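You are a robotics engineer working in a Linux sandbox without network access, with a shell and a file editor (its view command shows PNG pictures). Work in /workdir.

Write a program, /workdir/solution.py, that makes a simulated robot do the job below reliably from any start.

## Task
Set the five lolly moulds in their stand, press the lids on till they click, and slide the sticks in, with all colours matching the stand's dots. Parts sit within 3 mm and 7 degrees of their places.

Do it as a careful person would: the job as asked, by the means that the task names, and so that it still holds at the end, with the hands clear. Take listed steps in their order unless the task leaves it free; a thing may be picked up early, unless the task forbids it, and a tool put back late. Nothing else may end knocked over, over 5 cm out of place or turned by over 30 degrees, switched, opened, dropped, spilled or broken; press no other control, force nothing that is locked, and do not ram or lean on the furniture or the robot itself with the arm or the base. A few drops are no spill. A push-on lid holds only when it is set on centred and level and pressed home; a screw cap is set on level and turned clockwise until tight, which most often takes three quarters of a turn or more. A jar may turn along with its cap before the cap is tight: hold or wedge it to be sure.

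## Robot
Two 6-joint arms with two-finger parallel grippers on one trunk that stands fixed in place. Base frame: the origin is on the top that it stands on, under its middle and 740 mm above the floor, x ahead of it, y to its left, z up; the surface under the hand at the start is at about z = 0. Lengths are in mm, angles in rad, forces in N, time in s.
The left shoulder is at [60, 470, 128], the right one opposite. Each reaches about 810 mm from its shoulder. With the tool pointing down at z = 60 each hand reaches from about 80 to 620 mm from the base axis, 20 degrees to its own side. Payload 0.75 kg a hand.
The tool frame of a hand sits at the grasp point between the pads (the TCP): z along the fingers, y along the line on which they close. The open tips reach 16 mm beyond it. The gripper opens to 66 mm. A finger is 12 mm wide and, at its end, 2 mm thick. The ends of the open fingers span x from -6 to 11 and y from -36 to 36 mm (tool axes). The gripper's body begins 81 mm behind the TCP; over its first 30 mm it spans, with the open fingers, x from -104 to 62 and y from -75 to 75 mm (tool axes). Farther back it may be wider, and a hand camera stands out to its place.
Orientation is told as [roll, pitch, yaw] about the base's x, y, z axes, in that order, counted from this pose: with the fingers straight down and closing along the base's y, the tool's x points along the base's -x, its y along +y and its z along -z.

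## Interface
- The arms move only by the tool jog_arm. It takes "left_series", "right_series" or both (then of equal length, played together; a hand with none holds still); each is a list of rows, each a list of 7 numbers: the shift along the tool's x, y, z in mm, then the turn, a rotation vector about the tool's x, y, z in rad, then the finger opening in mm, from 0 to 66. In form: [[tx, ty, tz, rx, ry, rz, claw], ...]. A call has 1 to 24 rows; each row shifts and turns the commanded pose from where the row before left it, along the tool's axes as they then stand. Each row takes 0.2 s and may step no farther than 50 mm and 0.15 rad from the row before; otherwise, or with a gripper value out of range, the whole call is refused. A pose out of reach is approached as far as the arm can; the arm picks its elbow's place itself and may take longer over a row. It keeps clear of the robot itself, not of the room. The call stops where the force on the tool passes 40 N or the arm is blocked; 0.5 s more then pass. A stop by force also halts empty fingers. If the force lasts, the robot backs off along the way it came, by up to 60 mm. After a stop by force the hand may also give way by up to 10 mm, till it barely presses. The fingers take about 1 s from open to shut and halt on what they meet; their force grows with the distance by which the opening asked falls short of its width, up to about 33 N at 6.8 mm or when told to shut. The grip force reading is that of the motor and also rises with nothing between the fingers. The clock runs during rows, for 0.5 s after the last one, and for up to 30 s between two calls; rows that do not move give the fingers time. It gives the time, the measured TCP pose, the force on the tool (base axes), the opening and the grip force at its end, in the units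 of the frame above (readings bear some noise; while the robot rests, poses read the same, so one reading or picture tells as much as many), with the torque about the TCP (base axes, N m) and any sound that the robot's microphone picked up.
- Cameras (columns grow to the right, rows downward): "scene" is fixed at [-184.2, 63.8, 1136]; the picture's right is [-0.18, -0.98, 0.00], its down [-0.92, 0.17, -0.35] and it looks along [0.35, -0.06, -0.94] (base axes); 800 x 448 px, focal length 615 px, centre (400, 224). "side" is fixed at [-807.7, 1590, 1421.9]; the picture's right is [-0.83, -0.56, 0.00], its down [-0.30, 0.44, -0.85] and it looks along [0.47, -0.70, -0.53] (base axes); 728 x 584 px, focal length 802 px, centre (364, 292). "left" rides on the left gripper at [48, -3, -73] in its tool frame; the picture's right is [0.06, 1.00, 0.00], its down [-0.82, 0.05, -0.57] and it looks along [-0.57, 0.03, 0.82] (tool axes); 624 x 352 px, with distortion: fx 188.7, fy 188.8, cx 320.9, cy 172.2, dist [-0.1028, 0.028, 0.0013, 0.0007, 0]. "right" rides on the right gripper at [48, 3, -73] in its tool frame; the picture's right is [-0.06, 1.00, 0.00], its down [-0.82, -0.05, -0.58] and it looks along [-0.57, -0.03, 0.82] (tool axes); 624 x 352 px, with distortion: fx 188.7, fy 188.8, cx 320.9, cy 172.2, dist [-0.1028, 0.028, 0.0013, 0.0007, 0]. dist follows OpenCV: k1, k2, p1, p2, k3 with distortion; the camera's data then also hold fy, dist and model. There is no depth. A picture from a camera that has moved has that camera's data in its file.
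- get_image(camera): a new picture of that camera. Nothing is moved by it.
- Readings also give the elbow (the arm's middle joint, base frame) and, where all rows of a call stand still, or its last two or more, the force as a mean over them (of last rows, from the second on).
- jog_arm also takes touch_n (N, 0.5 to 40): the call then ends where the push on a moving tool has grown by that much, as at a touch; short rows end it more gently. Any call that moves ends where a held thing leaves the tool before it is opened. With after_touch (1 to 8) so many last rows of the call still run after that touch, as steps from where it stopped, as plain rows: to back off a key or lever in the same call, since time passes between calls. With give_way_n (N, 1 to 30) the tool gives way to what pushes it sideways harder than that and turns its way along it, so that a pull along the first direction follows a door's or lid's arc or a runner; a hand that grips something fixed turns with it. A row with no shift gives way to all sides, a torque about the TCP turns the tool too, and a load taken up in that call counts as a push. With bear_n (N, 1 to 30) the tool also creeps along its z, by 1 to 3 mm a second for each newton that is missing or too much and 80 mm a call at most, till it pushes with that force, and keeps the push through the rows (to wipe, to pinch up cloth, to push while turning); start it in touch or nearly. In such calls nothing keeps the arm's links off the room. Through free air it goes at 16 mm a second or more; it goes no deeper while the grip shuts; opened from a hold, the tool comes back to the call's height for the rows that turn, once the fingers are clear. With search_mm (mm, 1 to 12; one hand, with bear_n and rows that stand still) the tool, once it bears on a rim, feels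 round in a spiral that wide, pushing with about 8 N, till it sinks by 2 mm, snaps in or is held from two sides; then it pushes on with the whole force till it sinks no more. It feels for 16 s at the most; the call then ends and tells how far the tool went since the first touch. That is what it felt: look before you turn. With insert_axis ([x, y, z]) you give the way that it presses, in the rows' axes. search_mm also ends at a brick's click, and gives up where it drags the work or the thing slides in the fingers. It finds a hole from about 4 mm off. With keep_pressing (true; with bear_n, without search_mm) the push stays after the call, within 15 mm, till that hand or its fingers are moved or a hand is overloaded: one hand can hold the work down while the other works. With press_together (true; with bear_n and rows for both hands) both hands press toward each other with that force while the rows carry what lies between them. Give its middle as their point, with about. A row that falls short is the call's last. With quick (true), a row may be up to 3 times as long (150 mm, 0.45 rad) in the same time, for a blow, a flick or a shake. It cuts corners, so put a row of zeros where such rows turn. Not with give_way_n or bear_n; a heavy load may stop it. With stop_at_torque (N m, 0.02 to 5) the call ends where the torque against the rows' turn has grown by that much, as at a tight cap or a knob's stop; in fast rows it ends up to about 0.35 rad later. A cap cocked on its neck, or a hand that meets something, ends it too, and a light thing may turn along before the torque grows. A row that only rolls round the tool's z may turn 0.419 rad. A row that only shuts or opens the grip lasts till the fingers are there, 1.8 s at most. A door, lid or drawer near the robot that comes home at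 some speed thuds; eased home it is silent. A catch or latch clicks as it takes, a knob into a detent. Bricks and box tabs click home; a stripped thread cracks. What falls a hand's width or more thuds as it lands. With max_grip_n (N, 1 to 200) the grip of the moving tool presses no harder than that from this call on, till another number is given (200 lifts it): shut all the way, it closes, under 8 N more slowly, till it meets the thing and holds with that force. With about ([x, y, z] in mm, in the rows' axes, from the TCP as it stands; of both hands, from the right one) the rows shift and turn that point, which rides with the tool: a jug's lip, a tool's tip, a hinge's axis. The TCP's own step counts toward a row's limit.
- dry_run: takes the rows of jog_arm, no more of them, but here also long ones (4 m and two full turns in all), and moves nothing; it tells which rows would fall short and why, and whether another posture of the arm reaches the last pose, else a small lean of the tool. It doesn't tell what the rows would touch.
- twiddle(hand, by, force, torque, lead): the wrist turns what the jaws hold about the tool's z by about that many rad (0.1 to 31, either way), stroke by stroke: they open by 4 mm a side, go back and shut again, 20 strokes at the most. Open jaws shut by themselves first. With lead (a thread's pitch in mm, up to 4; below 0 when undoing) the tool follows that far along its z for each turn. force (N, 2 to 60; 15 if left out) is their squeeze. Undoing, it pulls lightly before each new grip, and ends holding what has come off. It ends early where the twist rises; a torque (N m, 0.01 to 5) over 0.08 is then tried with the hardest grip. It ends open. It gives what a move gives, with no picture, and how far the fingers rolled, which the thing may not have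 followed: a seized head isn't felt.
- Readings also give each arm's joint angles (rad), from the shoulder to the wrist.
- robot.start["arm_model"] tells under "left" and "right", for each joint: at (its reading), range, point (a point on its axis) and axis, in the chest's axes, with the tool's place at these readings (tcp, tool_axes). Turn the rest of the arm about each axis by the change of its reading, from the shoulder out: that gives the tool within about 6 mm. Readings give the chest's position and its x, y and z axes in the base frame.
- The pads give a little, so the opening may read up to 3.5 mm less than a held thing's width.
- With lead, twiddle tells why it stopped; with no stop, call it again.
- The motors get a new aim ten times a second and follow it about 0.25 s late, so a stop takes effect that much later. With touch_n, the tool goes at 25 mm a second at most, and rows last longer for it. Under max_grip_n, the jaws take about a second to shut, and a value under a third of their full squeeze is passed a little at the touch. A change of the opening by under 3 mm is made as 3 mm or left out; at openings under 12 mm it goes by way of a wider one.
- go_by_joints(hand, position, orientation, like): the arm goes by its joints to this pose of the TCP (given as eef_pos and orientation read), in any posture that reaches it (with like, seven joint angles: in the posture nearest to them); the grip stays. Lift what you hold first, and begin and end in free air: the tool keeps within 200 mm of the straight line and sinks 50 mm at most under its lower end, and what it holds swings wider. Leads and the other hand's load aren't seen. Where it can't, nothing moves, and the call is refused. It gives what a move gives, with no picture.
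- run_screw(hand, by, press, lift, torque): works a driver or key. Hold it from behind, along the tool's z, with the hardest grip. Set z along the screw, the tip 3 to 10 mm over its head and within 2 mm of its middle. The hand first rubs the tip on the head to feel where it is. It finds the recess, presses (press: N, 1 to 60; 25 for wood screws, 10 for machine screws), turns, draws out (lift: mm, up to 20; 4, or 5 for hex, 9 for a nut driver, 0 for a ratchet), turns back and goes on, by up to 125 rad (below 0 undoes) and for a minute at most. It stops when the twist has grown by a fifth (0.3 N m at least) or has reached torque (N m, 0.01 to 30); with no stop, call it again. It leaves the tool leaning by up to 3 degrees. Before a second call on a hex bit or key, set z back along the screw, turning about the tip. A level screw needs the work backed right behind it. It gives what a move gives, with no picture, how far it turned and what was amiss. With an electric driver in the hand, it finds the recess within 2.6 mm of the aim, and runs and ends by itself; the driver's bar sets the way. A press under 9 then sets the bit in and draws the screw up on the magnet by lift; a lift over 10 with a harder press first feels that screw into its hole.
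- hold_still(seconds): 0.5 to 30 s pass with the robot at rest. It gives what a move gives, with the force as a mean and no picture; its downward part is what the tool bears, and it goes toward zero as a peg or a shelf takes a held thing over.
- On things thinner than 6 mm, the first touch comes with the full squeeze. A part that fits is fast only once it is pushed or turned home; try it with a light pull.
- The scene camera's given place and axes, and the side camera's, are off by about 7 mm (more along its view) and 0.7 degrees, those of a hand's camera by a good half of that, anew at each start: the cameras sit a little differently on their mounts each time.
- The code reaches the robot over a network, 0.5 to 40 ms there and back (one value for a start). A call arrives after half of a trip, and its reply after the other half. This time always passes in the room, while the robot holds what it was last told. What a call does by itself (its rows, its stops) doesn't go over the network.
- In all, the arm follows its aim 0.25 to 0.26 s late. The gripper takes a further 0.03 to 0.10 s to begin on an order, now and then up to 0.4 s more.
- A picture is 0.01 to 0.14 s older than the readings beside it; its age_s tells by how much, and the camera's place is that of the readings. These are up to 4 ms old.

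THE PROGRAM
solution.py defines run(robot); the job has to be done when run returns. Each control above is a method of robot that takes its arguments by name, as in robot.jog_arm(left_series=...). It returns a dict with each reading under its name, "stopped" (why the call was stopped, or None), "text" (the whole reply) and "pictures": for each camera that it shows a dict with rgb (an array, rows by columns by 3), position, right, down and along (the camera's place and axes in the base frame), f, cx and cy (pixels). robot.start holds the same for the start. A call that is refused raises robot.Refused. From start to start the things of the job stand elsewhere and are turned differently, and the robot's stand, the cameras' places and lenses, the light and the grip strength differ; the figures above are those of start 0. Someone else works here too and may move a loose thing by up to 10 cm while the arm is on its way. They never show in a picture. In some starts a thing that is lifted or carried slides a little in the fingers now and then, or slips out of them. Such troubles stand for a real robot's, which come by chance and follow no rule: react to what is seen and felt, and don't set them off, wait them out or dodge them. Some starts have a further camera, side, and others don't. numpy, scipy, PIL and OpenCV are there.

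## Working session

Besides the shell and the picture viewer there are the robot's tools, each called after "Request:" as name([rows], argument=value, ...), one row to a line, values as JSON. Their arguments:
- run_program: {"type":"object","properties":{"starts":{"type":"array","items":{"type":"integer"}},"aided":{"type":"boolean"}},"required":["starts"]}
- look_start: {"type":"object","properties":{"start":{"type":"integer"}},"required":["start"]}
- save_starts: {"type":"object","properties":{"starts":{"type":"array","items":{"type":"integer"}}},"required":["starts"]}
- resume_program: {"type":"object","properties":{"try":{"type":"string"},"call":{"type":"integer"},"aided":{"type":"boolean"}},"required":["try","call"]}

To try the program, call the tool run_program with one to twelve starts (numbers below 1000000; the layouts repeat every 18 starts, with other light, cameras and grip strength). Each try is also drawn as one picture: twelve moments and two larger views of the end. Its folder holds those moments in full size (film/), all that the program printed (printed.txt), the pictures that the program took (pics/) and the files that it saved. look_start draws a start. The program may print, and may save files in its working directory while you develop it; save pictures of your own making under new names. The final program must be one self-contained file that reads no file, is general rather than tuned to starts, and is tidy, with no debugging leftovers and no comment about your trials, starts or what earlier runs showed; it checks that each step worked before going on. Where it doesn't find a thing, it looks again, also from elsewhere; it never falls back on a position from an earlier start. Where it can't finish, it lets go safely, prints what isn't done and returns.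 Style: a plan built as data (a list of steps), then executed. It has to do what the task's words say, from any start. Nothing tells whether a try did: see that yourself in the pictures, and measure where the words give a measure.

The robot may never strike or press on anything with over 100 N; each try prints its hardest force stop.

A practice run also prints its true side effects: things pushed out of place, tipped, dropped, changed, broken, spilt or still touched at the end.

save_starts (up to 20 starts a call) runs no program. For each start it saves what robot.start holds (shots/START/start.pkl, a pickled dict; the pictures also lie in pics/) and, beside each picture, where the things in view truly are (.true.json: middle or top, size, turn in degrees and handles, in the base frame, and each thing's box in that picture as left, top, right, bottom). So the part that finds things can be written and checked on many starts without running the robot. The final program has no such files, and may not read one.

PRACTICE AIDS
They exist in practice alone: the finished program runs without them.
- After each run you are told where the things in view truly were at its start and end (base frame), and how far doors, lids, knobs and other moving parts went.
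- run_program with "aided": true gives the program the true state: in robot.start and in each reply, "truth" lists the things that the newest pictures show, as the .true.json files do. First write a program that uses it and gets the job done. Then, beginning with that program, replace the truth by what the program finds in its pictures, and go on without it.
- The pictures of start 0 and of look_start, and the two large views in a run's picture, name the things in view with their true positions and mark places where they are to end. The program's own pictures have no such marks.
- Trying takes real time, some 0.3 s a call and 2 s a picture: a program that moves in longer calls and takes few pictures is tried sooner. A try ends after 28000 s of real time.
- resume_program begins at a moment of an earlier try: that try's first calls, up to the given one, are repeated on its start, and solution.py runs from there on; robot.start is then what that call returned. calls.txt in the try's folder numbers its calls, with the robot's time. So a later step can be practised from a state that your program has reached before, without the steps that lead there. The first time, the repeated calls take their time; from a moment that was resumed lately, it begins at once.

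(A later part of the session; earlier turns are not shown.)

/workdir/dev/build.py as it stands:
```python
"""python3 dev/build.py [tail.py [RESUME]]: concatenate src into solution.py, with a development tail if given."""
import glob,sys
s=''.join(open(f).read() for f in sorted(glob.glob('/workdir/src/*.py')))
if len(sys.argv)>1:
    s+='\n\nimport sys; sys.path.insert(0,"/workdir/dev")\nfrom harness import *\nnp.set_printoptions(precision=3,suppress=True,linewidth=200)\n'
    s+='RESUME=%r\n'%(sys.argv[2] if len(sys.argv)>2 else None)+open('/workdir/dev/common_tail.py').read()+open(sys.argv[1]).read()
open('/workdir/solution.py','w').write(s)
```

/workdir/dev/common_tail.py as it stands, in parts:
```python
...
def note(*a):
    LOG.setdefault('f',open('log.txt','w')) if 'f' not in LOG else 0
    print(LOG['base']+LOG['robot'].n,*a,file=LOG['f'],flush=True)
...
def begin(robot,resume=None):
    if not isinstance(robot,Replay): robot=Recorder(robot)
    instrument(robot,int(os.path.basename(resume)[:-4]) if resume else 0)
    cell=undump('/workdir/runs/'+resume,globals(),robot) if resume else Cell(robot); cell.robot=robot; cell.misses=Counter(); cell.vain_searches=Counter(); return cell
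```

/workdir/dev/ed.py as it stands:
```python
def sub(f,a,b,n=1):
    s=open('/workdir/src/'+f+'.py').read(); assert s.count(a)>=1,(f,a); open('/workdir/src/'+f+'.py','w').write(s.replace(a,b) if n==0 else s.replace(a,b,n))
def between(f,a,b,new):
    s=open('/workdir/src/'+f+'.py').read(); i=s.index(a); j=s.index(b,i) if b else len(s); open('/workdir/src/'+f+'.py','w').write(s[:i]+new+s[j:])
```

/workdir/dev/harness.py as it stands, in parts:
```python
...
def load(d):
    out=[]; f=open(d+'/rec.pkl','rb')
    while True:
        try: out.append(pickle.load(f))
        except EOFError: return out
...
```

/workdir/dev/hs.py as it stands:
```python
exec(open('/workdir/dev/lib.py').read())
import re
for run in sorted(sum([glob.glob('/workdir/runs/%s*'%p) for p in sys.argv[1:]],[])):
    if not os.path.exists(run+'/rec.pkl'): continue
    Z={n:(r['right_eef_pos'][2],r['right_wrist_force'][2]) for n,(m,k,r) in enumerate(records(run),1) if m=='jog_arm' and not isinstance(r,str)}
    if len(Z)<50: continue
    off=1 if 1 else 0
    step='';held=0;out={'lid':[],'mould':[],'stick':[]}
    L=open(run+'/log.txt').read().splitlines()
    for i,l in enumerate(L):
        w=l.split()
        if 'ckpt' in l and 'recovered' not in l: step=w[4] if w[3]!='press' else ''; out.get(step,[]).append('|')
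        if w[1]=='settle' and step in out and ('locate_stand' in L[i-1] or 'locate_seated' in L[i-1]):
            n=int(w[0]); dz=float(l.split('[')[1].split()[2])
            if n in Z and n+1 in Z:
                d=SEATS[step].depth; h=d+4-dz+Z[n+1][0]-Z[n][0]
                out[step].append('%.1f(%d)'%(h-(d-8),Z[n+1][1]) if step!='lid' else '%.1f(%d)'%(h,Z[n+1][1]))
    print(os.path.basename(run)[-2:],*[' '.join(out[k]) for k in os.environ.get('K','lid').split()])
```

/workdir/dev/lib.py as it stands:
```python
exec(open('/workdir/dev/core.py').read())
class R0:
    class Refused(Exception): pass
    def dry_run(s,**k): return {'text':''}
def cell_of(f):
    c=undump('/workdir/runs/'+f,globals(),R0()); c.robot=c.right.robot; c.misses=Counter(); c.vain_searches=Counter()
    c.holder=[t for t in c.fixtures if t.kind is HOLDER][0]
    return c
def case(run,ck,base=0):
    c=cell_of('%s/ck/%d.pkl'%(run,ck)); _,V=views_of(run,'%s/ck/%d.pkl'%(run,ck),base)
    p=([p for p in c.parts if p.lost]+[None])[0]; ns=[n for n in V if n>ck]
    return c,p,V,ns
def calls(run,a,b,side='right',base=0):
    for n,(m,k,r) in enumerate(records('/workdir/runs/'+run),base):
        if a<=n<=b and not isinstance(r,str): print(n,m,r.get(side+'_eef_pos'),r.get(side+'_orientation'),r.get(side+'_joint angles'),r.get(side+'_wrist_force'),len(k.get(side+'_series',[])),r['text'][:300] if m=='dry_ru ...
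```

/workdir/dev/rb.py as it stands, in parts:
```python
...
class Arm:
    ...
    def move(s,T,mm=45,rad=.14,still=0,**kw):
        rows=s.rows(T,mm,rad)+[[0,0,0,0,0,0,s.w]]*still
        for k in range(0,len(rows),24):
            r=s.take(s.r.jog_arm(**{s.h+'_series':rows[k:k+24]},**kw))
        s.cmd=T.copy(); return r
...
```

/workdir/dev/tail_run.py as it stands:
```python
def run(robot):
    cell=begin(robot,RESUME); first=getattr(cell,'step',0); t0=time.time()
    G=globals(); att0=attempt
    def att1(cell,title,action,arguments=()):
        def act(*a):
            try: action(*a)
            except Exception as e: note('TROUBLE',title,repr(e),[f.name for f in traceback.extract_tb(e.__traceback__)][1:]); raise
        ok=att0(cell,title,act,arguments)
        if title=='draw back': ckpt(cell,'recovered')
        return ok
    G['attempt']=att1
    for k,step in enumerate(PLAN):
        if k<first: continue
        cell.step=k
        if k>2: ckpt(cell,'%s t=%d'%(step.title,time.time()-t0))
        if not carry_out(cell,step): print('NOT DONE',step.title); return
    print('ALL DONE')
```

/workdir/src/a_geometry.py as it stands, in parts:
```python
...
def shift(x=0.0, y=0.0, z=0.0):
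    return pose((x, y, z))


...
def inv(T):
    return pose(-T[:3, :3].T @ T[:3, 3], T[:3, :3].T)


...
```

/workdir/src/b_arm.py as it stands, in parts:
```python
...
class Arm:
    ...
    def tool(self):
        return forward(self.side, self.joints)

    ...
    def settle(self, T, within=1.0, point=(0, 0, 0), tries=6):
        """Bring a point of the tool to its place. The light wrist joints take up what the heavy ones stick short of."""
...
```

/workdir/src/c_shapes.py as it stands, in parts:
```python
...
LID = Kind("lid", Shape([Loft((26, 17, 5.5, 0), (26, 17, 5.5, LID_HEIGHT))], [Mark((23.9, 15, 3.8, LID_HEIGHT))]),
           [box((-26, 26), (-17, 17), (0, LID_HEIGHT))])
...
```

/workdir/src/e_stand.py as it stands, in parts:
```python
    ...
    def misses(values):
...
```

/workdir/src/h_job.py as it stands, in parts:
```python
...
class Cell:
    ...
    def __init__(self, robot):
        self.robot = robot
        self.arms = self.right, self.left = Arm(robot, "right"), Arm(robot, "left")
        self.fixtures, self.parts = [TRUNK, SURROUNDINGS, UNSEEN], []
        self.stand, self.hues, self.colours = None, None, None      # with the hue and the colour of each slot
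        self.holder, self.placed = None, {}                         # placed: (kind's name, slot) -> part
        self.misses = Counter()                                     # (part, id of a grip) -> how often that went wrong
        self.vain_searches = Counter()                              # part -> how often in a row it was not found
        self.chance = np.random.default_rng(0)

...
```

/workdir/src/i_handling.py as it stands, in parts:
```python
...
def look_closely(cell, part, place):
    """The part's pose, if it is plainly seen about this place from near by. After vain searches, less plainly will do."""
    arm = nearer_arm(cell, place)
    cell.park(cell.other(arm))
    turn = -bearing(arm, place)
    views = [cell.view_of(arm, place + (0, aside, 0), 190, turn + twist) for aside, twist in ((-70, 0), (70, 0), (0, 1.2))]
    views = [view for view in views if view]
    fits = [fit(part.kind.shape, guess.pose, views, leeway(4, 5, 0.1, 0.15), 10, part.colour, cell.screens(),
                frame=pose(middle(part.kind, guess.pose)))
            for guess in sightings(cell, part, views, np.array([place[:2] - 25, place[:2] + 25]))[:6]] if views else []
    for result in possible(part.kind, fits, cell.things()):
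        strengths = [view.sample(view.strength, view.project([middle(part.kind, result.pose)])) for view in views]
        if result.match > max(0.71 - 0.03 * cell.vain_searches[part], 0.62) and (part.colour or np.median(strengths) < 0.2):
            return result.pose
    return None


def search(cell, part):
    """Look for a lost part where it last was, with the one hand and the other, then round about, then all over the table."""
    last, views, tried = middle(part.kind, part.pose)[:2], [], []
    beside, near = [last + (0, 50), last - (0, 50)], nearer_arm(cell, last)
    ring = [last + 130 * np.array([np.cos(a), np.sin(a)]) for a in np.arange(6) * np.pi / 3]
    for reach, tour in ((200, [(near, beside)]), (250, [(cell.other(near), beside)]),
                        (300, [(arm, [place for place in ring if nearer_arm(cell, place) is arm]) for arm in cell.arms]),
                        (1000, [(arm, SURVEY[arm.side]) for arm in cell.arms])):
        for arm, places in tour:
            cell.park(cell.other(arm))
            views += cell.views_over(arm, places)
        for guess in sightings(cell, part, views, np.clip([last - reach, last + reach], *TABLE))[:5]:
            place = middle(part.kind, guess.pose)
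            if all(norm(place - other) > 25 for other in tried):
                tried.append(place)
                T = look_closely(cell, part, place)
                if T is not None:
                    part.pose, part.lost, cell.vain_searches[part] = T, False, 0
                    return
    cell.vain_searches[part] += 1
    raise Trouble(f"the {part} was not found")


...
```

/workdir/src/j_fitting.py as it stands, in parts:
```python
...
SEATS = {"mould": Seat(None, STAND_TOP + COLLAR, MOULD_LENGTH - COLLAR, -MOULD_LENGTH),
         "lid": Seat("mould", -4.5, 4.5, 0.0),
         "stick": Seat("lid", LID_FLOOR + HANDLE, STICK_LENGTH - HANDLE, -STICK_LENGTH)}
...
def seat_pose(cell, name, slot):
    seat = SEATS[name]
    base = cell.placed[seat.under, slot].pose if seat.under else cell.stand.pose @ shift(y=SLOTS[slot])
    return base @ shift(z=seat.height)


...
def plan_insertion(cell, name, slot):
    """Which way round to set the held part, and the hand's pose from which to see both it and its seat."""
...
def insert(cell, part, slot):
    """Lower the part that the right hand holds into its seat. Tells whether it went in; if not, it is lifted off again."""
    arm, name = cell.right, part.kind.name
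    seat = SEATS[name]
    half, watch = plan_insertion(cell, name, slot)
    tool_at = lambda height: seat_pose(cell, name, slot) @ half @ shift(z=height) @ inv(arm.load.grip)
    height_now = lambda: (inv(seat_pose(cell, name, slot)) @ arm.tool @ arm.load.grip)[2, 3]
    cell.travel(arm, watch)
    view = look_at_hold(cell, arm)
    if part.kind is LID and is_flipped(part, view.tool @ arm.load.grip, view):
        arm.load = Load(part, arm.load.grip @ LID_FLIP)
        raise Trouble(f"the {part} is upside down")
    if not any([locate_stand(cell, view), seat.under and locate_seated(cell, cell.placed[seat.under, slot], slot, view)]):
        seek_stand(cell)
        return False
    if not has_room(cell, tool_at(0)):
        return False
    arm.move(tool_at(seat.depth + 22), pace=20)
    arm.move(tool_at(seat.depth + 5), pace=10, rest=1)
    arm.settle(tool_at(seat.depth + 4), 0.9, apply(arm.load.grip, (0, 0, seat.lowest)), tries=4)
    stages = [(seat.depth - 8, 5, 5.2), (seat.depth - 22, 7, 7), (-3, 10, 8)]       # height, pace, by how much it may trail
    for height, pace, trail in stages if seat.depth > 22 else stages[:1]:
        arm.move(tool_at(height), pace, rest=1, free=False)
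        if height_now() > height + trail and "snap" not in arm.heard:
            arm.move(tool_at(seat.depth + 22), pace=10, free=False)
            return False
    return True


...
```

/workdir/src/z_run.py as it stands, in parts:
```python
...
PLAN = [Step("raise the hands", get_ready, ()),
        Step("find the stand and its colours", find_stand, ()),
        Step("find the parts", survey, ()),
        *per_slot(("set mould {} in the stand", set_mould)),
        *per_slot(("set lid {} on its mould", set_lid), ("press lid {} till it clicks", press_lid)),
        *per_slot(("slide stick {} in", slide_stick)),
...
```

```bash
cd /workdir && sed -i 's/enumerate(records(run),1)/enumerate(records(run))/' dev/hs.py && K="lid" python3 dev/hs.py 026 031 033;  K="mould stick" python3 dev/hs.py 026 031 033 | sed 's/([-0-9]*)//g'
```

```text
47 | -0.1(11) | 1.5(10) | 1.1(11) | 0.6(13) | -0.2(12)
49 | 0.3(7) | 0.3(9) | 1.0(8) | 1.8(7) | 0.6(10)
50 | -0.7(9) | 0.1(8) | 0.2(9) | 0.4(12) | -1.1(11)
52 | 4.9(14) 1.6(11) | 1.3(9) | 0.6(12) | 0.1(12) | 3.3(15) -0.1(14)
53 | 0.7(8) | 0.4(6) | 1.0(10) | 0.7(13) | 1.2(15)
54 | -0.2(12) | 0.1(9) | 0.6(14) | -0.3(13) | 0.0(15)
55 | 1.3(12) | 1.1(11) | 1.8(14) | 0.8(13) | 0.3(14)
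60 | 0.6(5) | 0.7(10) | 0.9(13) | -0.2(6) | -0.5(10)
61 | 0.2(7) | 1.5(11) | 0.6(11) | 0.6(12) | 0.7(14)
62 | 0.6(8) | 4.5(15) 1.2(15) | 0.6(13) | 0.6(13) | 0.3(13)
63 | 0.2(10) | 1.3(10) | 0.4(12) | 0.8(11) | 0.2(11)
64 | 0.2(13) | 0.3(9) | -0.3(11) | 3.0(16) 0.0(13) | -0.6(12)
65 | 0.4(9) | 1.6(12) | 1.6(11) | 0.7(13) | 3.2(16) 0.6(16)
66 | -0.5(10) | 0.2(10) | 0.5(11) | 0.7(12) | 1.4(13)
67 | -0.5(5) | 3.2(12) 0.0(9) | 0.7(10) | 0.5(12) | -0.6(12)
68 | 0.1(4) | 0.2(10) | 0.9(9) | 0.7(10) | 0.7(12)
69 | 1.1(8) | 0.3(11) | 0.9(11) | -0.3(12) | 0.3(14)
70 | 2.3(13) 2.7(13) 5.1(15) 4.9(15) 5.4(10) 2.2(13) 4.9(16) 2.0(12) 2.0(10) 2.0(13) 1.9(11) 1.8(13) 2.2(13) 1.6(10) 4.8(14) 5.0(15) 1.8(12) 2.1(12) 2.3(12) 5.8(13) 1.9(13) 4.8(14) 2.2(11) 2.1(10)
71 | 2.3(12) -0.4(7) | -0.7(9) | 0.5(10) | 0.8(13) | 0.5(11)
72 | 0.9(10) | 0.8(10) | 0.7(14) | -0.5(15) | 0.9(15)
73 | 4.8(13) 1.5(12) | 1.2(7) | 0.0(14) | 0.6(13) | 0.4(14)
74 | 0.8(10) | 0.9(10) | 0.8(10) | 0.3(11) | 0.3(12)
75 | 0.7(11) | 0.2(10) | 0.5(12) | 1.1(12) | 2.4(15) 5.1(17) 0.7(15)
76 | 0.9(10) | 0.5(6) | 0.8(13) | 0.1(11) | 3.3(16) 0.6(13)
77 | 0.3(9) | -0.3(10) | 0.3(12) | 0.3(12) | 0.4(12)
47 | 0.7 | -0.2 | -1.5 | 0.0 | -0.9 | -0.6 | 0.2 | -2.1 | 0.1 | -1.4
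49 | -2.3 | 0.4 | 1.2 | -0.3 | -0.5 | 1.7 | 1.5 | -0.6 | 0.3 | -2.1
50 | -0.8 | 0.8 | 1.0 | 0.4 | -1.2 | -1.5 | -1.0 | -1.4 | -0.9 | 1.6
52 | 3.3 | 0.9 | -1.8 | -1.7 | 0.8 | -1.4 | -0.4 | -1.3 | -1.2 | -1.5
53 | 4.4 | 0.4 | 0.5 | 0.2 | -0.7 | 1.3 | 0.1 | 0.1 | -1.7 | -0.9
54 | 1.2 | 0.8 | 0.1 | 0.2 | -3.5 | 0.6 | -1.7 | -0.7 | -0.4 | -0.2
55 | 1.4 | -1.1 | 0.0 | -0.5 | -1.2 | -0.8 | -1.0 | 0.3 | 2.9 | -1.0
60 | 2.0 | 1.3 | -1.1 | -2.1 | -0.3 | 0.6 | 6.4 1.7 | -3.3 | -0.3 | -0.5
61 | 0.7 | 0.6 | -0.8 | -1.4 | -0.5 | -1.6 | -3.6 | 0.1 | -1.6 | -0.3
62 | -0.2 | 0.6 | 1.0 | 1.4 | -1.2 | 0.9 | -0.7 | 0.8 | 1.1 | 0.5
63 | 3.8 | 1.3 | -0.5 | -1.8 | 0.7 | 5.7 4.8 | 0.3 | -1.6 | -1.0 | -1.2
64 | 1.1 | 1.0 | -2.8 | 0.7 | -0.3 | -0.1 | -0.9 | 0.8 | -0.3 | -1.3
65 | -3.0 | -0.2 | -0.5 | -0.4 | -0.4 | -1.5 | 1.7 | 0.8 | -0.5 | -1.8
66 | -2.0 | 0.0 | 0.5 | 1.2 | -1.2 | 0.1 | 0.2 | -0.1 | -0.6 | -0.3
67 | -0.8 | -1.0 | -2.0 | -1.0 | -1.3 | 1.0 | 5.6 0.3 | 0.3 | 0.9 | -0.9
68 | -2.0 | 1.3 | 1.0 | 0.0 | 0.8 | -1.6 | 0.9 | 0.5 | 0.1 | -1.5
69 | 1.4 | -0.8 | -0.4 | -1.8 | -0.1 | -0.7 | -0.5 | -0.9 | 3.4 | -2.3
70 | 0.1 | 0.2 | -0.7 | -0.2 | -0.2 
71 | -2.1 | 1.8 | -0.3 | -0.5 | 0.2 | 0.0 | 0.7 | -1.7 | -0.3 | -0.9
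72 | 0.9 | 0.1 | 0.1 | 0.2 | -1.2 | -0.8 | -0.8 | -2.0 | 3.6 | -0.2
73 | -1.7 | -0.3 | 0.2 | -0.6 | 0.0 | -0.3 | 0.4 | 0.1 | -0.2 | 2.2
74 | -1.8 | 1.1 | -1.9 | 0.5 | 0.2 | -0.3 | -0.7 | -1.1 | 0.8 | -1.3
75 | -2.5 | -0.3 | 0.1 | -1.8 | 0.5 | -1.6 | -1.6 | 0.3 | -1.7 | -1.9
76 | 1.1 | -0.7 | -0.2 | -0.2 | -0.8 | 1.7 | 0.3 | -0.8 | 0.2 | 0.2
77 | 2.3 | -1.5 | 0.4 | -0.1 | -0.3 | 3.0 | 1.1 | -1.7 | -0.7 | 0.4
```

```bash
cd /workdir && cat > /tmp/e3.py <<'E'
exec(open('/workdir/dev/ed.py').read())
sub('h_job','''        self.vain_searches = Counter()                              # part -> how often in a row it was not found
''','')
sub('h_job','''# (part, id of a grip) -> how often that went wrong''','''# (part, what was tried) -> how often that went wrong''')
sub('i_handling','''0.03 * cell.vain_searches[part]''','''0.03 * cell.misses[part, "search"]''')
sub('i_handling','''part.pose, part.lost, cell.vain_searches[part] = T, False, 0''','''part.pose, part.lost, cell.misses[part, "search"] = T, False, 0''')
sub('i_handling','''    cell.vain_searches[part] += 1''','''    cell.misses[part, "search"] += 1''')
sub('j_fitting','''    """Lower the part that the right hand holds into its seat. Tells whether it went in; if not, it is lifted off again."""
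    arm, name = cell.right, part.kind.name
    seat = SEATS[name]
    half, watch = plan_insertion(cell, name, slot)
    tool_at = lambda height: seat_pose(cell, name, slot) @ half @ shift(z=height) @ inv(arm.load.grip)
''','''    """Lower the part that the right hand holds into its seat. Tells whether it went in; if not, it is lifted off again.

    The oftener it has balked, the less the measured place and height of the seat are trusted.
    """
    arm, name, balks = cell.right, part.kind.name, cell.misses[part, "seat"]
    seat, aside = SEATS[name], cell.chance.normal(0, min(0.15 * balks, 1.2), 2)
    half, watch = plan_insertion(cell, name, slot)
    tool_at = lambda height: seat_pose(cell, name, slot) @ half @ shift(*aside, height) @ inv(arm.load.grip)
''')
sub('j_fitting','''    stages = [(seat.depth - 8, 5, 5.2), (seat.depth - 22, 7, 7), (-3, 10, 8)]       # height, pace, by how much it may trail
    for height, pace, trail in stages if seat.depth > 22 else stages[:1]:
        arm.move(tool_at(height), pace, rest=1, free=False)
        if height_now() > height + trail and "snap" not in arm.heard:
''','''    deep = [(seat.depth - 8, 5, 5.2), (seat.depth - 22, 7, 7), (-3, 10, 8)]       # height, pace, by how much it may trail
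    shallow = [(seat.depth - 8, 5, 5.2 + min(0.6 * balks, 1.8))]
    for height, pace, trail in shallow if part.kind is LID else deep:
        arm.move(tool_at(height), pace, rest=1, free=False)
        if height_now() > height + trail and "snap" not in arm.heard:
            cell.misses[part, "seat"] += 1
''')
E
python3 /tmp/e3.py; sed -i 's/; cell.vain_searches=Counter()//' dev/common_tail.py; sed -i 's/; c.vain_searches=Counter()//' dev/lib.py; python3 dev/build.py dev/tail_run.py 033_start70/ck/301.pkl
```

```text
(no output)
```

Request:
resume_program(try="runs/033_start70", call=301)

```text
start 70: the program ran to its end; ended at 787 s after 338 calls; force stops 0; side effects: none; picture: runs/034_start70/film.png
truly, at the start (base frame, mm): lolly mould middle [155.0, -70.0, 12.0], turned 121.0 degrees; lolly stick middle [410.0, -519.0, 58.0], turned -74.0 degrees; lolly mould middle [251.0, -78.0, 12.0], turned 79.0 degrees; lolly stick middle [381.0, -421.0, 58.0], turned -74.0 degrees; lolly mould middle [436.0, -15.0, 12.0], turned 82.0 degrees; lolly stick middle [419.0, -552.0, 58.0], turned -74.0 degrees; lolly mould middle [291.0, 143.0, 12.0], turned 87.0 degrees; lolly stick middle [400.0, -487.0, 58.0], turned -74.0 degrees; lolly mould middle [390.0, 109.0, 12.0], turned 84.0 degrees; lolly stick middle [391.0, -454.0, 58.0], turned -74.0 degrees; mould lid middle [172.0, -324.0, 9.0], turned -144.0 degrees; mould lid middle [284.0, -429.0, 9.0], turned -17.0 degrees; mould lid middle [448.0, -189.0, 9.0], turned 1.0 degrees; mould lid middle [239.0, -260.0, 9.0], turned 2.0 degrees; mould lid middle [238.0, -338.0, 9.0], turned -6.0 degrees; bottle crate middle [330.0, 560.0, 33.0], turned -90.0 degrees
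truly, at the end (base frame, mm): lolly mould middle [355.0, -315.0, 57.0], turned 90.0 degrees; lolly stick middle [356.0, -114.0, 98.0], turned -90.0 degrees; lolly mould middle [356.0, -165.0, 57.0], turned 90.0 degrees; lolly stick middle [356.0, -166.0, 98.0], turned -90.0 degrees; lolly mould middle [356.0, -114.0, 57.0], turned 90.0 degrees; lolly stick middle [354.0, -215.0, 98.0], turned -91.0 degrees; lolly mould middle [356.0, -265.0, 57.0], turned 90.0 degrees; lolly stick middle [356.0, -265.0, 98.0], turned -89.0 degrees; lolly mould middle [355.0, -215.0, 57.0], turned 90.0 degrees; lolly stick middle [355.0, -315.0, 98.0], turned -90.0 degrees; mould lid middle [356.0, -114.0, 103.0], turned -90.0 degrees; mould lid middle [356.0, -165.0, 103.0], turned 90.0 degrees; mould lid middle [355.0, -215.0, 103.0], turned 90.0 degrees; mould lid middle [356.0, -265.0, 103.0], turned 91.0 degrees; mould lid middle [355.0, -315.0, 103.0], turned -90.0 degrees; short divider middle [399.0, 325.0, 35.0], turned -90.0 degrees
set lid 1 on its mould: the red lid does not go into its seat
set lid 3 on its mould: the yellow lid is not where it was
ALL DONE
```

```bash
cd /workdir && sed -i 's/enumerate(records(run))/enumerate(records(run),int(os.environ.get("B",0)))/' dev/hs.py && B=301 K="lid stick" python3 dev/hs.py 034; sed -n 1,40p runs/034_start70/log.txt | cut -c1-140
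```

```text
70 | 2.5(10) 2.6(13) 4.5(15) 5.0(14) 1.9(10) | 1.4(12) | 1.1(14) | 0.4(12) | -0.3(8) | 0.2(2) | 0.7(3) | 0.7(2) | 0.3(1) | -1.5(4)
301 == ckpt set lid 1 on its mould t=0
302 grip right 54 {} -> 54.1 0.1 None
306 fit locate red m 0.90 n 178 [-0.8 0.0 3.5 | -0.2 -0.2 -0.3] at [ 173.9 -320.5   -0.1]
308 fit locate red m 0.98 n 184 [-0.1 -0.0 -0.1 | 0.2 0.2 0.2] at [ 173.8 -320.5   -0.2]
309 settle right 0 [0.0 0.5 -1.4 | 0.0 -0.0 0.0]
310 grip right 0 {'max_grip_n': 18.0} -> 33.7 18.0 None
314 fit measure_hold red m 0.93 n 146 [-0.1 0.9 0.2 | -0.3 0.5 -0.0] at [ 401.  -110.5  130.2]
314 fit locate_stand None m 0.98 n 151 [0.2 -0.1 -1.5 | 0.0 -0.0 -0.2] at [ 356.3 -210.6   -0.9]
314 fit locate_seated None m 0.85 n 107 [-0.9 0.1 0.1 | -0.0 -0.0 0.0] at [ 354.7 -110.5   98.1]
317 settle right 1 [-0.1 0.3 -0.1 | 0.2 -0.1 -0.1]
322 fit measure_hold red m 0.94 n 145 [-0.2 0.1 -0.4 | 0.0 3.9 0.1] at [ 399.9 -112.8  136.3]
322 fit locate_stand None m 0.99 n 151 [-0.0 -0.0 -0.3 | 0.0 -0.0 0.0] at [ 356.2 -210.6   -1.3]
322 fit locate_seated None m 0.87 n 115 [0.4 -0.3 0.2 | -0.0 -0.1 0.3] at [ 356.  -110.9   97.9]
325 settle right 1 [-0.0 0.1 0.6 | 0.0 -0.1 -0.1]
330 fit measure_hold red m 0.92 n 145 [0.0 -0.0 -0.0 | 0.1 0.1 -0.0] at [ 399.4 -110.9  138.7]
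330 fit locate_stand None m 0.99 n 136 [-0.2 0.2 0.6 | 0.0 -0.0 0.0] at [ 356.1 -210.4   -0.7]
330 fit locate_seated None m 0.93 n 101 [-0.4 -0.6 0.3 | -0.0 -0.0 0.1] at [ 355.  -111.    98.6]
333 settle right 1 [-0.2 -0.6 0.8 | 0.2 -0.2 0.0]
335 TROUBLE set lid 1 on its mould Trouble('the red lid does not go into its seat') ['set_lid', 'place']
341 == ckpt recovered
344 fit measure_hold red m 0.91 n 146 [-0.1 0.0 -0.2 | 0.2 2.6 -0.1] at [ 397.8 -109.9  138.5]
344 fit locate_stand None m 0.93 n 133 [-0.4 0.0 0.1 | 0.0 -0.0 -0.1] at [ 355.7 -210.4   -0.6]
344 fit locate_seated None m 0.93 n 102 [-0.2 -0.3 0.4 | -0.0 0.0 0.5] at [ 354.9 -110.7   98.8]
348 settle right 2 [-0.1 -0.2 1.2 | 0.1 -0.0 0.1]
353 fit measure_hold red m 0.91 n 145 [-0.2 -0.0 -0.0 | 0.0 2.8 0.0] at [ 398.9 -109.7  142.1]
353 fit locate_stand None m 0.94 n 144 [0.3 0.1 -0.0 | 0.0 -0.0 0.1] at [ 356.  -210.3   -0.6]
353 fit locate_seated None m 0.94 n 96 [-0.1 -0.4 0.3 | -0.0 -0.0 0.4] at [ 355.1 -110.8   98.7]
359 settle right 4 [1.1 -1.7 -0.4 | 0.3 0.4 0.3]
361 grip right 41.7 {} -> 41.7 0.0 None
363 fit locate_stand None m 0.93 n 229 [0.0 -0.1 -0.1 | 0.0 0.0 -0.0] at [ 356.  -210.4   -0.7]
363 fit locate_seated red m 0.91 n 188 [0.9 -0.4 2.0 | 0.0 -0.1 -0.2] at [ 356.  -111.2   95.8]
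363 == ckpt press lid 1 till it clicks t=74
366 settle right 0 [-1.4 -0.5 -0.3 | 0.1 -0.1 0.1]
368 SOUND heard: snap
370 == ckpt set lid 2 on its mould t=83
371 grip right 54 {} -> 53.4 0.1 None
375 fit locate orange m 0.81 n 178 [0.4 -1.0 -3.8 | -0.0 -0.0 0.9] at [ 287.1 -426.1   -7.6]
377 fit locate orange m 0.89 n 184 [-0.1 0.8 7.1 | 0.0 0.2 -0.1] at [ 287.  -425.3   -0.5]
379 settle right 1 [-1.2 0.1 -0.5 | -0.0 -0.0 -0.1]
380 grip right 0 {'max_grip_n': 18.0} -> 33.7 18.1 None
```

```bash
cd /workdir && cat > dev/tail_rim.py <<'E'
exec(open('/workdir/dev/tail_run.py').read().replace('def run(','def run0('))
def run(robot):
    G=globals(); ins0=insert; done=set()
    offs=[(2.5,0),(0,2.5),(-3,1.5),(0,-3.5),(2,2)]
    def ins1(cell,part,slot):
        ok=ins0(cell,part,slot)
        if ok and part.kind is LID and slot not in done and 'snap' not in cell.right.heard:
            done.add(slot); arm=cell.right; T=arm.tool; o=offs[slot]
            arm.move(shift(z=14)@T,pace=8,rest=1,free=False); arm.move(shift(*o,10)@T,pace=8,rest=1); arm.settle(shift(*o,9)@T,.8); arm.move(shift(*o,3)@T,pace=4,rest=1,free=False)
            note('RIM',slot,o,(arm.tool[:3,3]-T[:3,3]).round(1))
        return ok
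    G['insert']=ins1
    del PLAN[18:]
    run0(robot)
E
grep "ckpt set lid 1" runs/033_start71/log.txt
```

```text
316 == ckpt set lid 1 on its mould t=487
```

```bash
cd /workdir && python3 dev/build.py dev/tail_rim.py 033_start71/ck/316.pkl
```

```text
(no output)
```

Request:
resume_program(try="runs/033_start71", call=316)

```text
start 71: the program ran to its end; ended at 1269 s after 762 calls; force stops 0; side effects: none; picture: runs/035_start71/film.png
truly, at the start (base frame, mm): lolly mould middle [237.0, -24.0, 12.0], turned 90.0 degrees; lolly stick middle [409.0, -519.0, 58.0], turned -93.0 degrees; lolly mould middle [321.0, -10.0, 12.0], turned 90.0 degrees; lolly stick middle [414.0, -418.0, 58.0], turned -93.0 degrees; lolly mould middle [419.0, -15.0, 12.0], turned 103.0 degrees; lolly stick middle [407.0, -553.0, 58.0], turned -93.0 degrees; lolly mould middle [270.0, 142.0, 12.0], turned 108.0 degrees; lolly stick middle [411.0, -486.0, 58.0], turned -93.0 degrees; lolly mould middle [503.0, 114.0, 12.0], turned 53.0 degrees; lolly stick middle [412.0, -452.0, 58.0], turned -93.0 degrees; mould lid middle [225.0, -321.0, 9.0], turned -100.0 degrees; mould lid middle [463.0, -260.0, 9.0], turned -73.0 degrees; mould lid middle [243.0, -492.0, 9.0], turned -79.0 degrees; mould lid middle [208.0, -171.0, 9.0], turned -134.0 degrees; mould lid middle [512.0, -508.0, 9.0], turned -92.0 degrees; ice block middle [470.0, 560.0, 44.0], turned -90.0 degrees
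truly, at the end (base frame, mm): lolly mould middle [356.0, -265.0, 57.0], turned 90.0 degrees; lolly stick middle [409.0, -519.0, 58.0], turned -93.0 degrees; lolly mould middle [355.0, -164.0, 57.0], turned 90.0 degrees; lolly stick middle [414.0, -418.0, 58.0], turned -93.0 degrees; lolly mould middle [356.0, -115.0, 57.0], turned 90.0 degrees; lolly stick middle [407.0, -553.0, 58.0], turned -93.0 degrees; lolly mould middle [356.0, -315.0, 57.0], turned 89.0 degrees; lolly stick middle [411.0, -486.0, 58.0], turned -93.0 degrees; lolly mould middle [355.0, -214.0, 57.0], turned 90.0 degrees; lolly stick middle [412.0, -452.0, 58.0], turned -93.0 degrees; mould lid middle [356.0, -115.0, 103.0], turned 90.0 degrees; mould lid middle [355.0, -164.0, 103.0], turned 90.0 degrees; mould lid middle [355.0, -214.0, 103.0], turned -90.0 degrees; mould lid middle [356.0, -265.0, 103.0], turned 90.0 degrees; mould lid middle [356.0, -315.0, 103.0], turned 89.0 degrees; lolly stand middle [355.0, -215.0, 42.0], turned -90.0 degrees
set lid 1 on its mould: the red lid is not in its seat
set lid 1 on its mould: the red lid was not found
set lid 2 on its mould: the orange lid is not in its seat
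set lid 4 on its mould: the green lid is not in its seat
set lid 4 on its mould: the green lid was not found
set lid 5 on its mould: the blue lid is not in its seat
set lid 5 on its mould: the blue lid was not found
ALL DONE
```

```bash
cd /workdir && grep -v "locate_stand\|settle\|grip " runs/035_start71/log.txt | cut -c1-135 | head -120
```

```text
316 == ckpt set lid 1 on its mould t=0
322 fit locate red m 0.65 n 175 [-1.0 0.8 1.2 | 0.0 0.3 -0.4] at [ 229.9 -318.8   -0.6]
324 fit locate red m 0.83 n 180 [-0.2 -0.4 0.6 | -0.1 -0.3 0.6] at [ 229.8 -319.2   -0.1]
331 fit measure_hold red m 0.75 n 145 [-0.6 0.5 0.5 | 0.1 0.3 -0.1] at [ 402.4 -109.   127.8]
331 fit measure_hold red m 0.75 n 145 [-0.6 0.5 -9.4 | 0.1 0.3 -0.1] at [ 402.4 -109.   127.8]
331 fit measure_hold red m 0.75 n 145 [-0.5 0.5 0.5 | 0.2 17.5 -0.1] at [ 402.4 -109.   127.8]
331 fit measure_hold red m 0.59 n 120 [-4.5 0.5 -3.9 | 0.0 7.2 0.2] at [ 406.9 -109.1  122.3]
331 fit measure_hold red m 0.75 n 146 [-0.5 0.5 0.5 | 0.1 -16.8 -0.1] at [ 402.4 -109.   127.8]
331 fit measure_hold red m 0.68 n 157 [0.7 -1.5 0.1 | 0.3 -15.9 -0.1] at [ 403.6 -111.2  118.7]
331 fit measure_hold red m 0.53 n 110 [0.1 0.7 0.4 | 0.0 1.9 -0.0] at [ 407.4 -108.8  129.1]
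331 fit measure_hold red m 0.57 n 128 [-5.2 0.4 -0.7 | 0.1 2.6 -0.2] at [ 412.1 -109.2  120.1]
331 fit measure_hold red m 0.57 n 146 [-1.7 0.8 3.3 | 0.4 -16.0 0.6] at [ 400.3 -108.7  125.8]
331 fit measure_hold red m 0.61 n 149 [1.3 0.5 -4.5 | -0.2 -19.2 0.1] at [ 401.2 -109.   124. ]
331 fit measure_hold red m 0.76 n 145 [-0.5 0.6 0.5 | 8.2 0.3 -0.1] at [ 402.3 -108.6  127.9]
331 fit measure_hold red m 0.77 n 145 [-0.6 0.4 0.5 | -7.7 0.2 -0.1] at [ 402.4 -109.4  127.8]
331 fit locate_seated None m 0.83 n 81 [-0.0 0.1 -1.6 | 0.0 -0.0 -0.1] at [ 358.9 -110.8   98.1]
344 RIM 0 (2.5, 0) [3.4 0.5 1.9]
347 fit locate_seated red m 0.44 n 177 [0.5 0.0 -0.2 | 0.0 0.2 -0.2] at [ 359.6 -111.6   94.5]
350 fit locate_seated red m 0.46 n 189 [-1.5 0.3 -1.0 | -0.0 0.3 -1.1] at [ 357.6 -111.1   93.9]
353 fit locate_seated red m 0.72 n 189 [5.0 0.8 -0.0 | 0.2 0.7 -2.4] at [ 364.3 -110.9   94.8]
356 fit locate_seated red m 0.63 n 191 [4.0 0.7 0.5 | 0.2 0.1 -2.7] at [ 362.6 -111.4   95.5]
356 TROUBLE set lid 1 on its mould Trouble('the red lid is not in its seat') ['set_lid', 'place']
361 == ckpt recovered
364 fit locate_seated red m 0.45 n 189 [-1.9 0.2 -1.1 | -0.0 0.2 -1.2] at [ 356.8 -111.1   94. ]
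367 fit locate_seated red m 0.66 n 191 [5.1 0.9 -0.0 | 0.2 0.7 -2.1] at [ 364.5 -110.8   94.6]
370 fit locate_seated red m 0.51 n 206 [1.3 -0.1 1.0 | 0.2 0.2 -3.7] at [ 359.6 -110.    93.4]
385 fit look_closely red m 0.67 n 570 [-0.4 -0.1 -0.6 | 0.1 3.9 -0.5] at [ 363.4 -111.2   95.2]
385 fit look_closely red m 0.66 n 571 [-0.3 -0.1 4.3 | -0.1 4.5 -0.7] at [ 363.4 -111.2   95.2]
385 fit look_closely red m 0.58 n 280 [-0.7 0.3 -3.9 | 7.4 5.5 -0.1] at [ 363.6 -109.5   97.3]
464 TROUBLE set lid 1 on its mould Trouble('the red lid was not found') ['set_lid', 'place', 'fetch', 'search']
469 == ckpt recovered
472 fit locate_seated red m 0.45 n 189 [-2.0 0.1 -0.7 | -0.0 0.2 -0.6] at [ 356.9 -111.2   94. ]
475 fit locate_seated red m 0.48 n 191 [3.3 0.7 0.8 | 0.2 0.2 -2.5] at [ 362.8 -110.9   95.5]
478 fit locate_seated red m 0.53 n 205 [0.7 1.3 0.4 | 0.3 0.1 -1.9] at [ 359.3 -110.3   94. ]
493 fit look_closely red m 0.68 n 538 [-0.2 -0.1 0.1 | -1.0 3.1 0.4] at [ 363.2 -111.9   95.1]
498 fit locate red m 0.58 n 159 [0.4 0.1 -0.6 | 0.0 -0.1 0.8] at [ 363.7 -111.8   94.5]
500 fit locate red m 0.76 n 164 [-0.1 -0.1 0.6 | 0.1 0.5 -0.3] at [ 363.5 -111.9   95.1]
506 fit measure_hold red m 0.81 n 145 [0.0 0.4 -0.1 | -0.3 2.2 0.1] at [ 403.  -110.3  136.7]
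506 fit locate_seated None m 0.81 n 88 [-0.1 -0.3 -1.0 | 0.0 -0.0 0.3] at [ 359.2 -111.7   98. ]
516 fit locate_seated red m 0.64 n 179 [0.7 0.5 -0.2 | -0.0 -0.3 -0.1] at [ 359.8 -111.4   94.4]
516 == ckpt press lid 1 till it clicks t=226
524 SOUND heard: snap
525 == ckpt set lid 2 on its mould t=246
530 fit locate orange m 0.83 n 203 [-0.4 0.7 3.3 | -0.4 0.1 -0.2] at [ 468.4 -256.8    1.1]
532 fit locate orange m 0.94 n 193 [-0.2 -0.3 -0.5 | -0.0 0.0 -0.1] at [ 468.2 -257.1    0.6]
539 fit measure_hold orange m 0.58 n 158 [-0.1 0.1 -0.2 | -0.8 -0.6 2.1] at [ 361.3 -118.4  134.1]
539 fit measure_hold orange m 0.66 n 164 [-0.4 1.4 -3.1 | -0.4 -15.2 2.3] at [ 360.3 -111.6  128. ]
539 fit measure_hold orange m 0.66 n 159 [-2.5 0.9 4.8 | -0.8 1.9 2.2] at [ 360.7 -112.1  129.7]
539 fit measure_hold orange m 0.65 n 164 [-3.3 1.2 -3.6 | -0.7 1.8 2.2] at [ 360.3 -111.6  128. ]
539 fit measure_hold orange m 0.56 n 158 [-0.0 0.1 -0.3 | -0.5 -17.5 2.2] at [ 361.3 -118.5  134.1]
539 fit measure_hold orange m 0.55 n 158 [2.9 0.1 -9.5 | -0.4 -17.7 2.2] at [ 361.3 -118.4  133.8]
539 fit measure_hold orange m 0.60 n 135 [-3.1 0.9 7.4 | -0.7 6.1 1.9] at [ 360.9 -108.2  128.5]
539 fit measure_hold orange m 0.56 n 138 [-4.1 0.8 -2.0 | -0.6 4.6 1.8] at [ 360.9 -107.7  128.1]
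539 fit measure_hold orange m 0.48 n 163 [0.4 0.1 4.0 | -0.3 -21.6 2.3] at [ 361.2 -122.6  130.1]
539 fit measure_hold orange m 0.46 n 167 [3.4 0.1 -3.4 | -0.5 -14.2 2.0] at [ 361.2 -125.2  128.4]
539 fit measure_hold orange m 0.74 n 161 [-0.1 -0.4 0.5 | 0.7 1.2 -0.2] at [ 359.5 -118.9  133.5]
539 fit measure_hold orange m 0.63 n 160 [-2.6 -0.9 5.6 | -5.5 -15.4 1.6] at [ 363.8 -112.   129. ]
539 fit locate_seated None m 0.89 n 128 [0.1 0.3 -0.7 | -0.0 -0.0 0.1] at [ 358.8 -161.2   98.2]
550 RIM 1 (0, 2.5) [-0.1  2.2  3.6]
553 fit locate_seated orange m 0.81 n 166 [0.4 5.6 -1.5 | -0.5 0.0 -0.2] at [ 359.2 -155.4   93.1]
556 fit locate_seated orange m 0.69 n 185 [0.9 4.0 1.1 | -0.7 -0.1 0.2] at [ 359.8 -157.1   95.8]
559 fit locate_seated orange m 0.50 n 196 [0.9 -2.3 2.1 | 0.6 0.0 0.8] at [ 360.6 -163.7   96.6]
562 fit locate_seated orange m 0.44 n 207 [0.6 -1.8 1.3 | 0.2 -0.4 0.5] at [ 359.5 -163.7   96.3]
562 TROUBLE set lid 2 on its mould Trouble('the orange lid is not in its seat') ['set_lid', 'place']
567 == ckpt recovered
570 fit locate_seated orange m 0.68 n 185 [1.0 4.0 1.2 | -0.5 -0.0 0.3] at [ 360.3 -157.2   96.1]
573 fit locate_seated orange m 0.79 n 175 [0.7 3.2 2.1 | -0.6 -0.0 0.1] at [ 360.2 -158.1   96.9]
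576 fit locate_seated orange m 0.45 n 208 [0.6 -1.8 1.3 | 0.3 -0.4 0.2] at [ 359.6 -163.3   96.4]
591 fit look_closely orange m 0.73 n 528 [-1.4 -1.3 2.5 | -6.9 -1.3 0.3] at [ 359.6 -158.7   96.6]
591 fit look_closely orange m 0.73 n 551 [0.1 -3.5 8.0 | -6.2 0.7 0.4] at [ 360.7 -158.6   96.4]
591 fit look_closely orange m 0.63 n 307 [0.1 0.7 0.2 | 2.5 0.0 0.1] at [ 360.9 -155.9   99.6]
591 fit look_closely orange m 0.73 n 528 [0.4 0.9 -6.7 | -6.7 -1.4 -0.1] at [ 359.6 -158.7   96.6]
596 fit locate orange m 0.67 n 165 [-1.6 -0.2 0.7 | 0.0 -0.0 -0.1] at [ 359.2 -158.8   97.1]
598 fit locate orange m 0.82 n 171 [-0.1 -0.1 -0.1 | -0.4 -0.1 0.3] at [ 359.1 -158.9   96.9]
604 fit measure_hold orange m 0.79 n 154 [0.3 0.5 0.7 | 0.3 1.2 -0.2] at [ 360.4 -117.1  135.6]
604 fit locate_seated None m 0.89 n 128 [-0.7 0.5 -0.8 | -0.0 -0.0 -0.1] at [ 357.9 -161.3   98.2]
611 fit locate_seated orange m 0.87 n 192 [0.6 0.1 0.7 | -0.1 -0.0 -0.3] at [ 358.9 -161.2   94.8]
611 == ckpt press lid 2 till it clicks t=344
618 SOUND heard: snap
619 == ckpt set lid 3 on its mould t=359
625 fit locate yellow m 0.87 n 175 [-1.2 0.2 4.7 | 0.1 -0.3 -1.9] at [ 248.3 -490.3    1.2]
627 fit locate yellow m 0.93 n 180 [0.2 0.2 -0.3 | -0.0 0.1 0.1] at [ 248.5 -490.2    0.9]
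633 fit measure_hold yellow m 0.80 n 146 [-0.0 0.6 0.5 | -0.1 0.4 -0.0] at [ 402.7 -210.5  129.5]
633 fit locate_seated None m 0.90 n 82 [-0.2 -0.2 -0.9 | 0.0 -0.0 0.9] at [ 359.3 -211.8   98.1]
646 RIM 2 (-3, 1.5) [-2.4  0.2  3.9]
649 fit locate_seated yellow m 0.84 n 178 [-0.1 -0.3 1.2 | -0.0 -0.5 -1.1] at [ 359.4 -212.3   95.7]
649 == ckpt press lid 3 till it clicks t=400
655 SOUND heard: snap
656 == ckpt set lid 4 on its mould t=412
661 fit locate green m 0.76 n 175 [-0.5 1.3 -4.9 | -0.2 -0.1 -0.4] at [ 213.8 -169.3   -6.7]
663 fit locate green m 0.89 n 180 [-1.0 -0.2 6.1 | -0.0 -0.0 0.1] at [ 212.8 -169.5   -0.6]
673 fit measure_hold green m 0.74 n 146 [-0.1 0.5 -0.0 | -0.1 0.5 -0.2] at [ 404.5 -262.3  132.9]
673 fit measure_hold green m 0.63 n 157 [-2.2 -1.6 -0.4 | 0.2 0.6 -0.1] at [ 406.3 -264.5  123.3]
673 fit measure_hold green m 0.75 n 146 [-0.1 0.5 -0.0 | -0.1 17.7 -0.2] at [ 404.5 -262.3  132.9]
673 fit measure_hold green m 0.67 n 141 [-4.4 0.8 -3.4 | 0.0 6.6 -0.3] at [ 409.5 -262.   126.7]
673 fit measure_hold green m 0.79 n 146 [0.0 0.5 -0.2 | -0.1 -16.4 -0.2] at [ 404.3 -262.3  133.1]
673 fit measure_hold green m 0.78 n 146 [2.8 0.5 -9.6 | -0.1 -16.5 -0.1] at [ 404.4 -262.3  132.9]
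673 fit measure_hold green m 0.58 n 121 [-1.6 0.7 6.0 | -0.1 15.7 0.1] at [ 409.1 -262.1  127.8]
673 fit measure_hold green m 0.51 n 119 [-1.8 1.5 -3.6 | 0.0 -0.6 -0.2] at [ 411.9 -261.4  128.9]
673 fit measure_hold green m 0.44 n 124 [-1.7 0.3 -4.3 | 0.4 -3.7 0.2] at [ 401.  -262.5  138.1]
673 fit measure_hold green m 0.53 n 150 [6.1 0.6 -4.8 | 0.1 -18.2 -0.2] at [ 398.6 -262.3  128.4]
673 fit measure_hold green m 0.74 n 147 [-0.1 0.6 0.0 | 8.2 0.5 -0.2] at [ 404.5 -261.9  132.9]
673 fit measure_hold green m 0.72 n 146 [-0.0 0.4 -0.1 | -7.9 0.6 -0.2] at [ 404.4 -262.7  133. ]
673 fit locate_seated None m 0.91 n 86 [-0.6 -0.4 -1.0 | -0.0 -0.0 0.6] at [ 359.3 -262.1   98.1]
687 RIM 3 (0, -3.5) [ 0.4 -3.7  4.2]
690 fit locate_seated green m 0.72 n 177 [0.7 -4.5 1.4 | 0.3 -0.4 -0.5] at [ 359.9 -266.9   95.7]
693 fit locate_seated green m 0.71 n 184 [1.4 -4.7 0.4 | 0.7 -0.3 -0.6] at [ 360.6 -266.7   95.9]
696 fit locate_seated green m 0.83 n 208 [0.7 -3.2 1.9 | 0.2 -0.4 -0.6] at [ 360.  -265.5   97. ]
699 fit locate_seated green m 0.69 n 208 [0.6 -2.6 0.3 | 0.2 -0.4 -0.6] at [ 359.7 -264.8   96.1]
699 TROUBLE set lid 4 on its mould Trouble('the green lid is not in its seat') ['set_lid', 'place']
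704 == ckpt recovered
707 fit locate_seated green m 0.68 n 184 [1.3 -4.8 0.6 | 0.7 -0.3 -0.6] at [ 360.8 -266.9   95.9]
710 fit locate_seated green m 0.80 n 208 [0.6 -3.1 1.7 | 0.1 -0.4 -0.5] at [ 360.2 -265.7   97. ]
713 fit locate_seated green m 0.69 n 208 [0.8 -2.5 -0.0 | 0.3 -0.3 -0.6] at [ 359.3 -264.9   95.7]
728 fit look_closely green m 0.71 n 514 [0.0 0.7 0.1 | 5.6 -0.7 0.3] at [ 359.3 -264.9   96.7]
728 fit look_closely green m 0.69 n 514 [-0.1 0.7 6.3 | 6.3 -0.5 -0.2] at [ 359.3 -264.9   96.6]
728 fit look_closely green m 0.62 n 260 [1.7 1.7 -5.6 | 9.7 -1.5 -0.3] at [ 360.8 -263.8   94. ]
805 TROUBLE set lid 4 on its mould Trouble('the green lid was not found') ['set_lid', 'place', 'fetch', 'search']
810 == ckpt recovered
813 fit locate_seated green m 0.70 n 184 [1.4 -4.9 0.2 | 0.7 -0.3 -0.9] at [ 360.4 -266.9   96. ]
```

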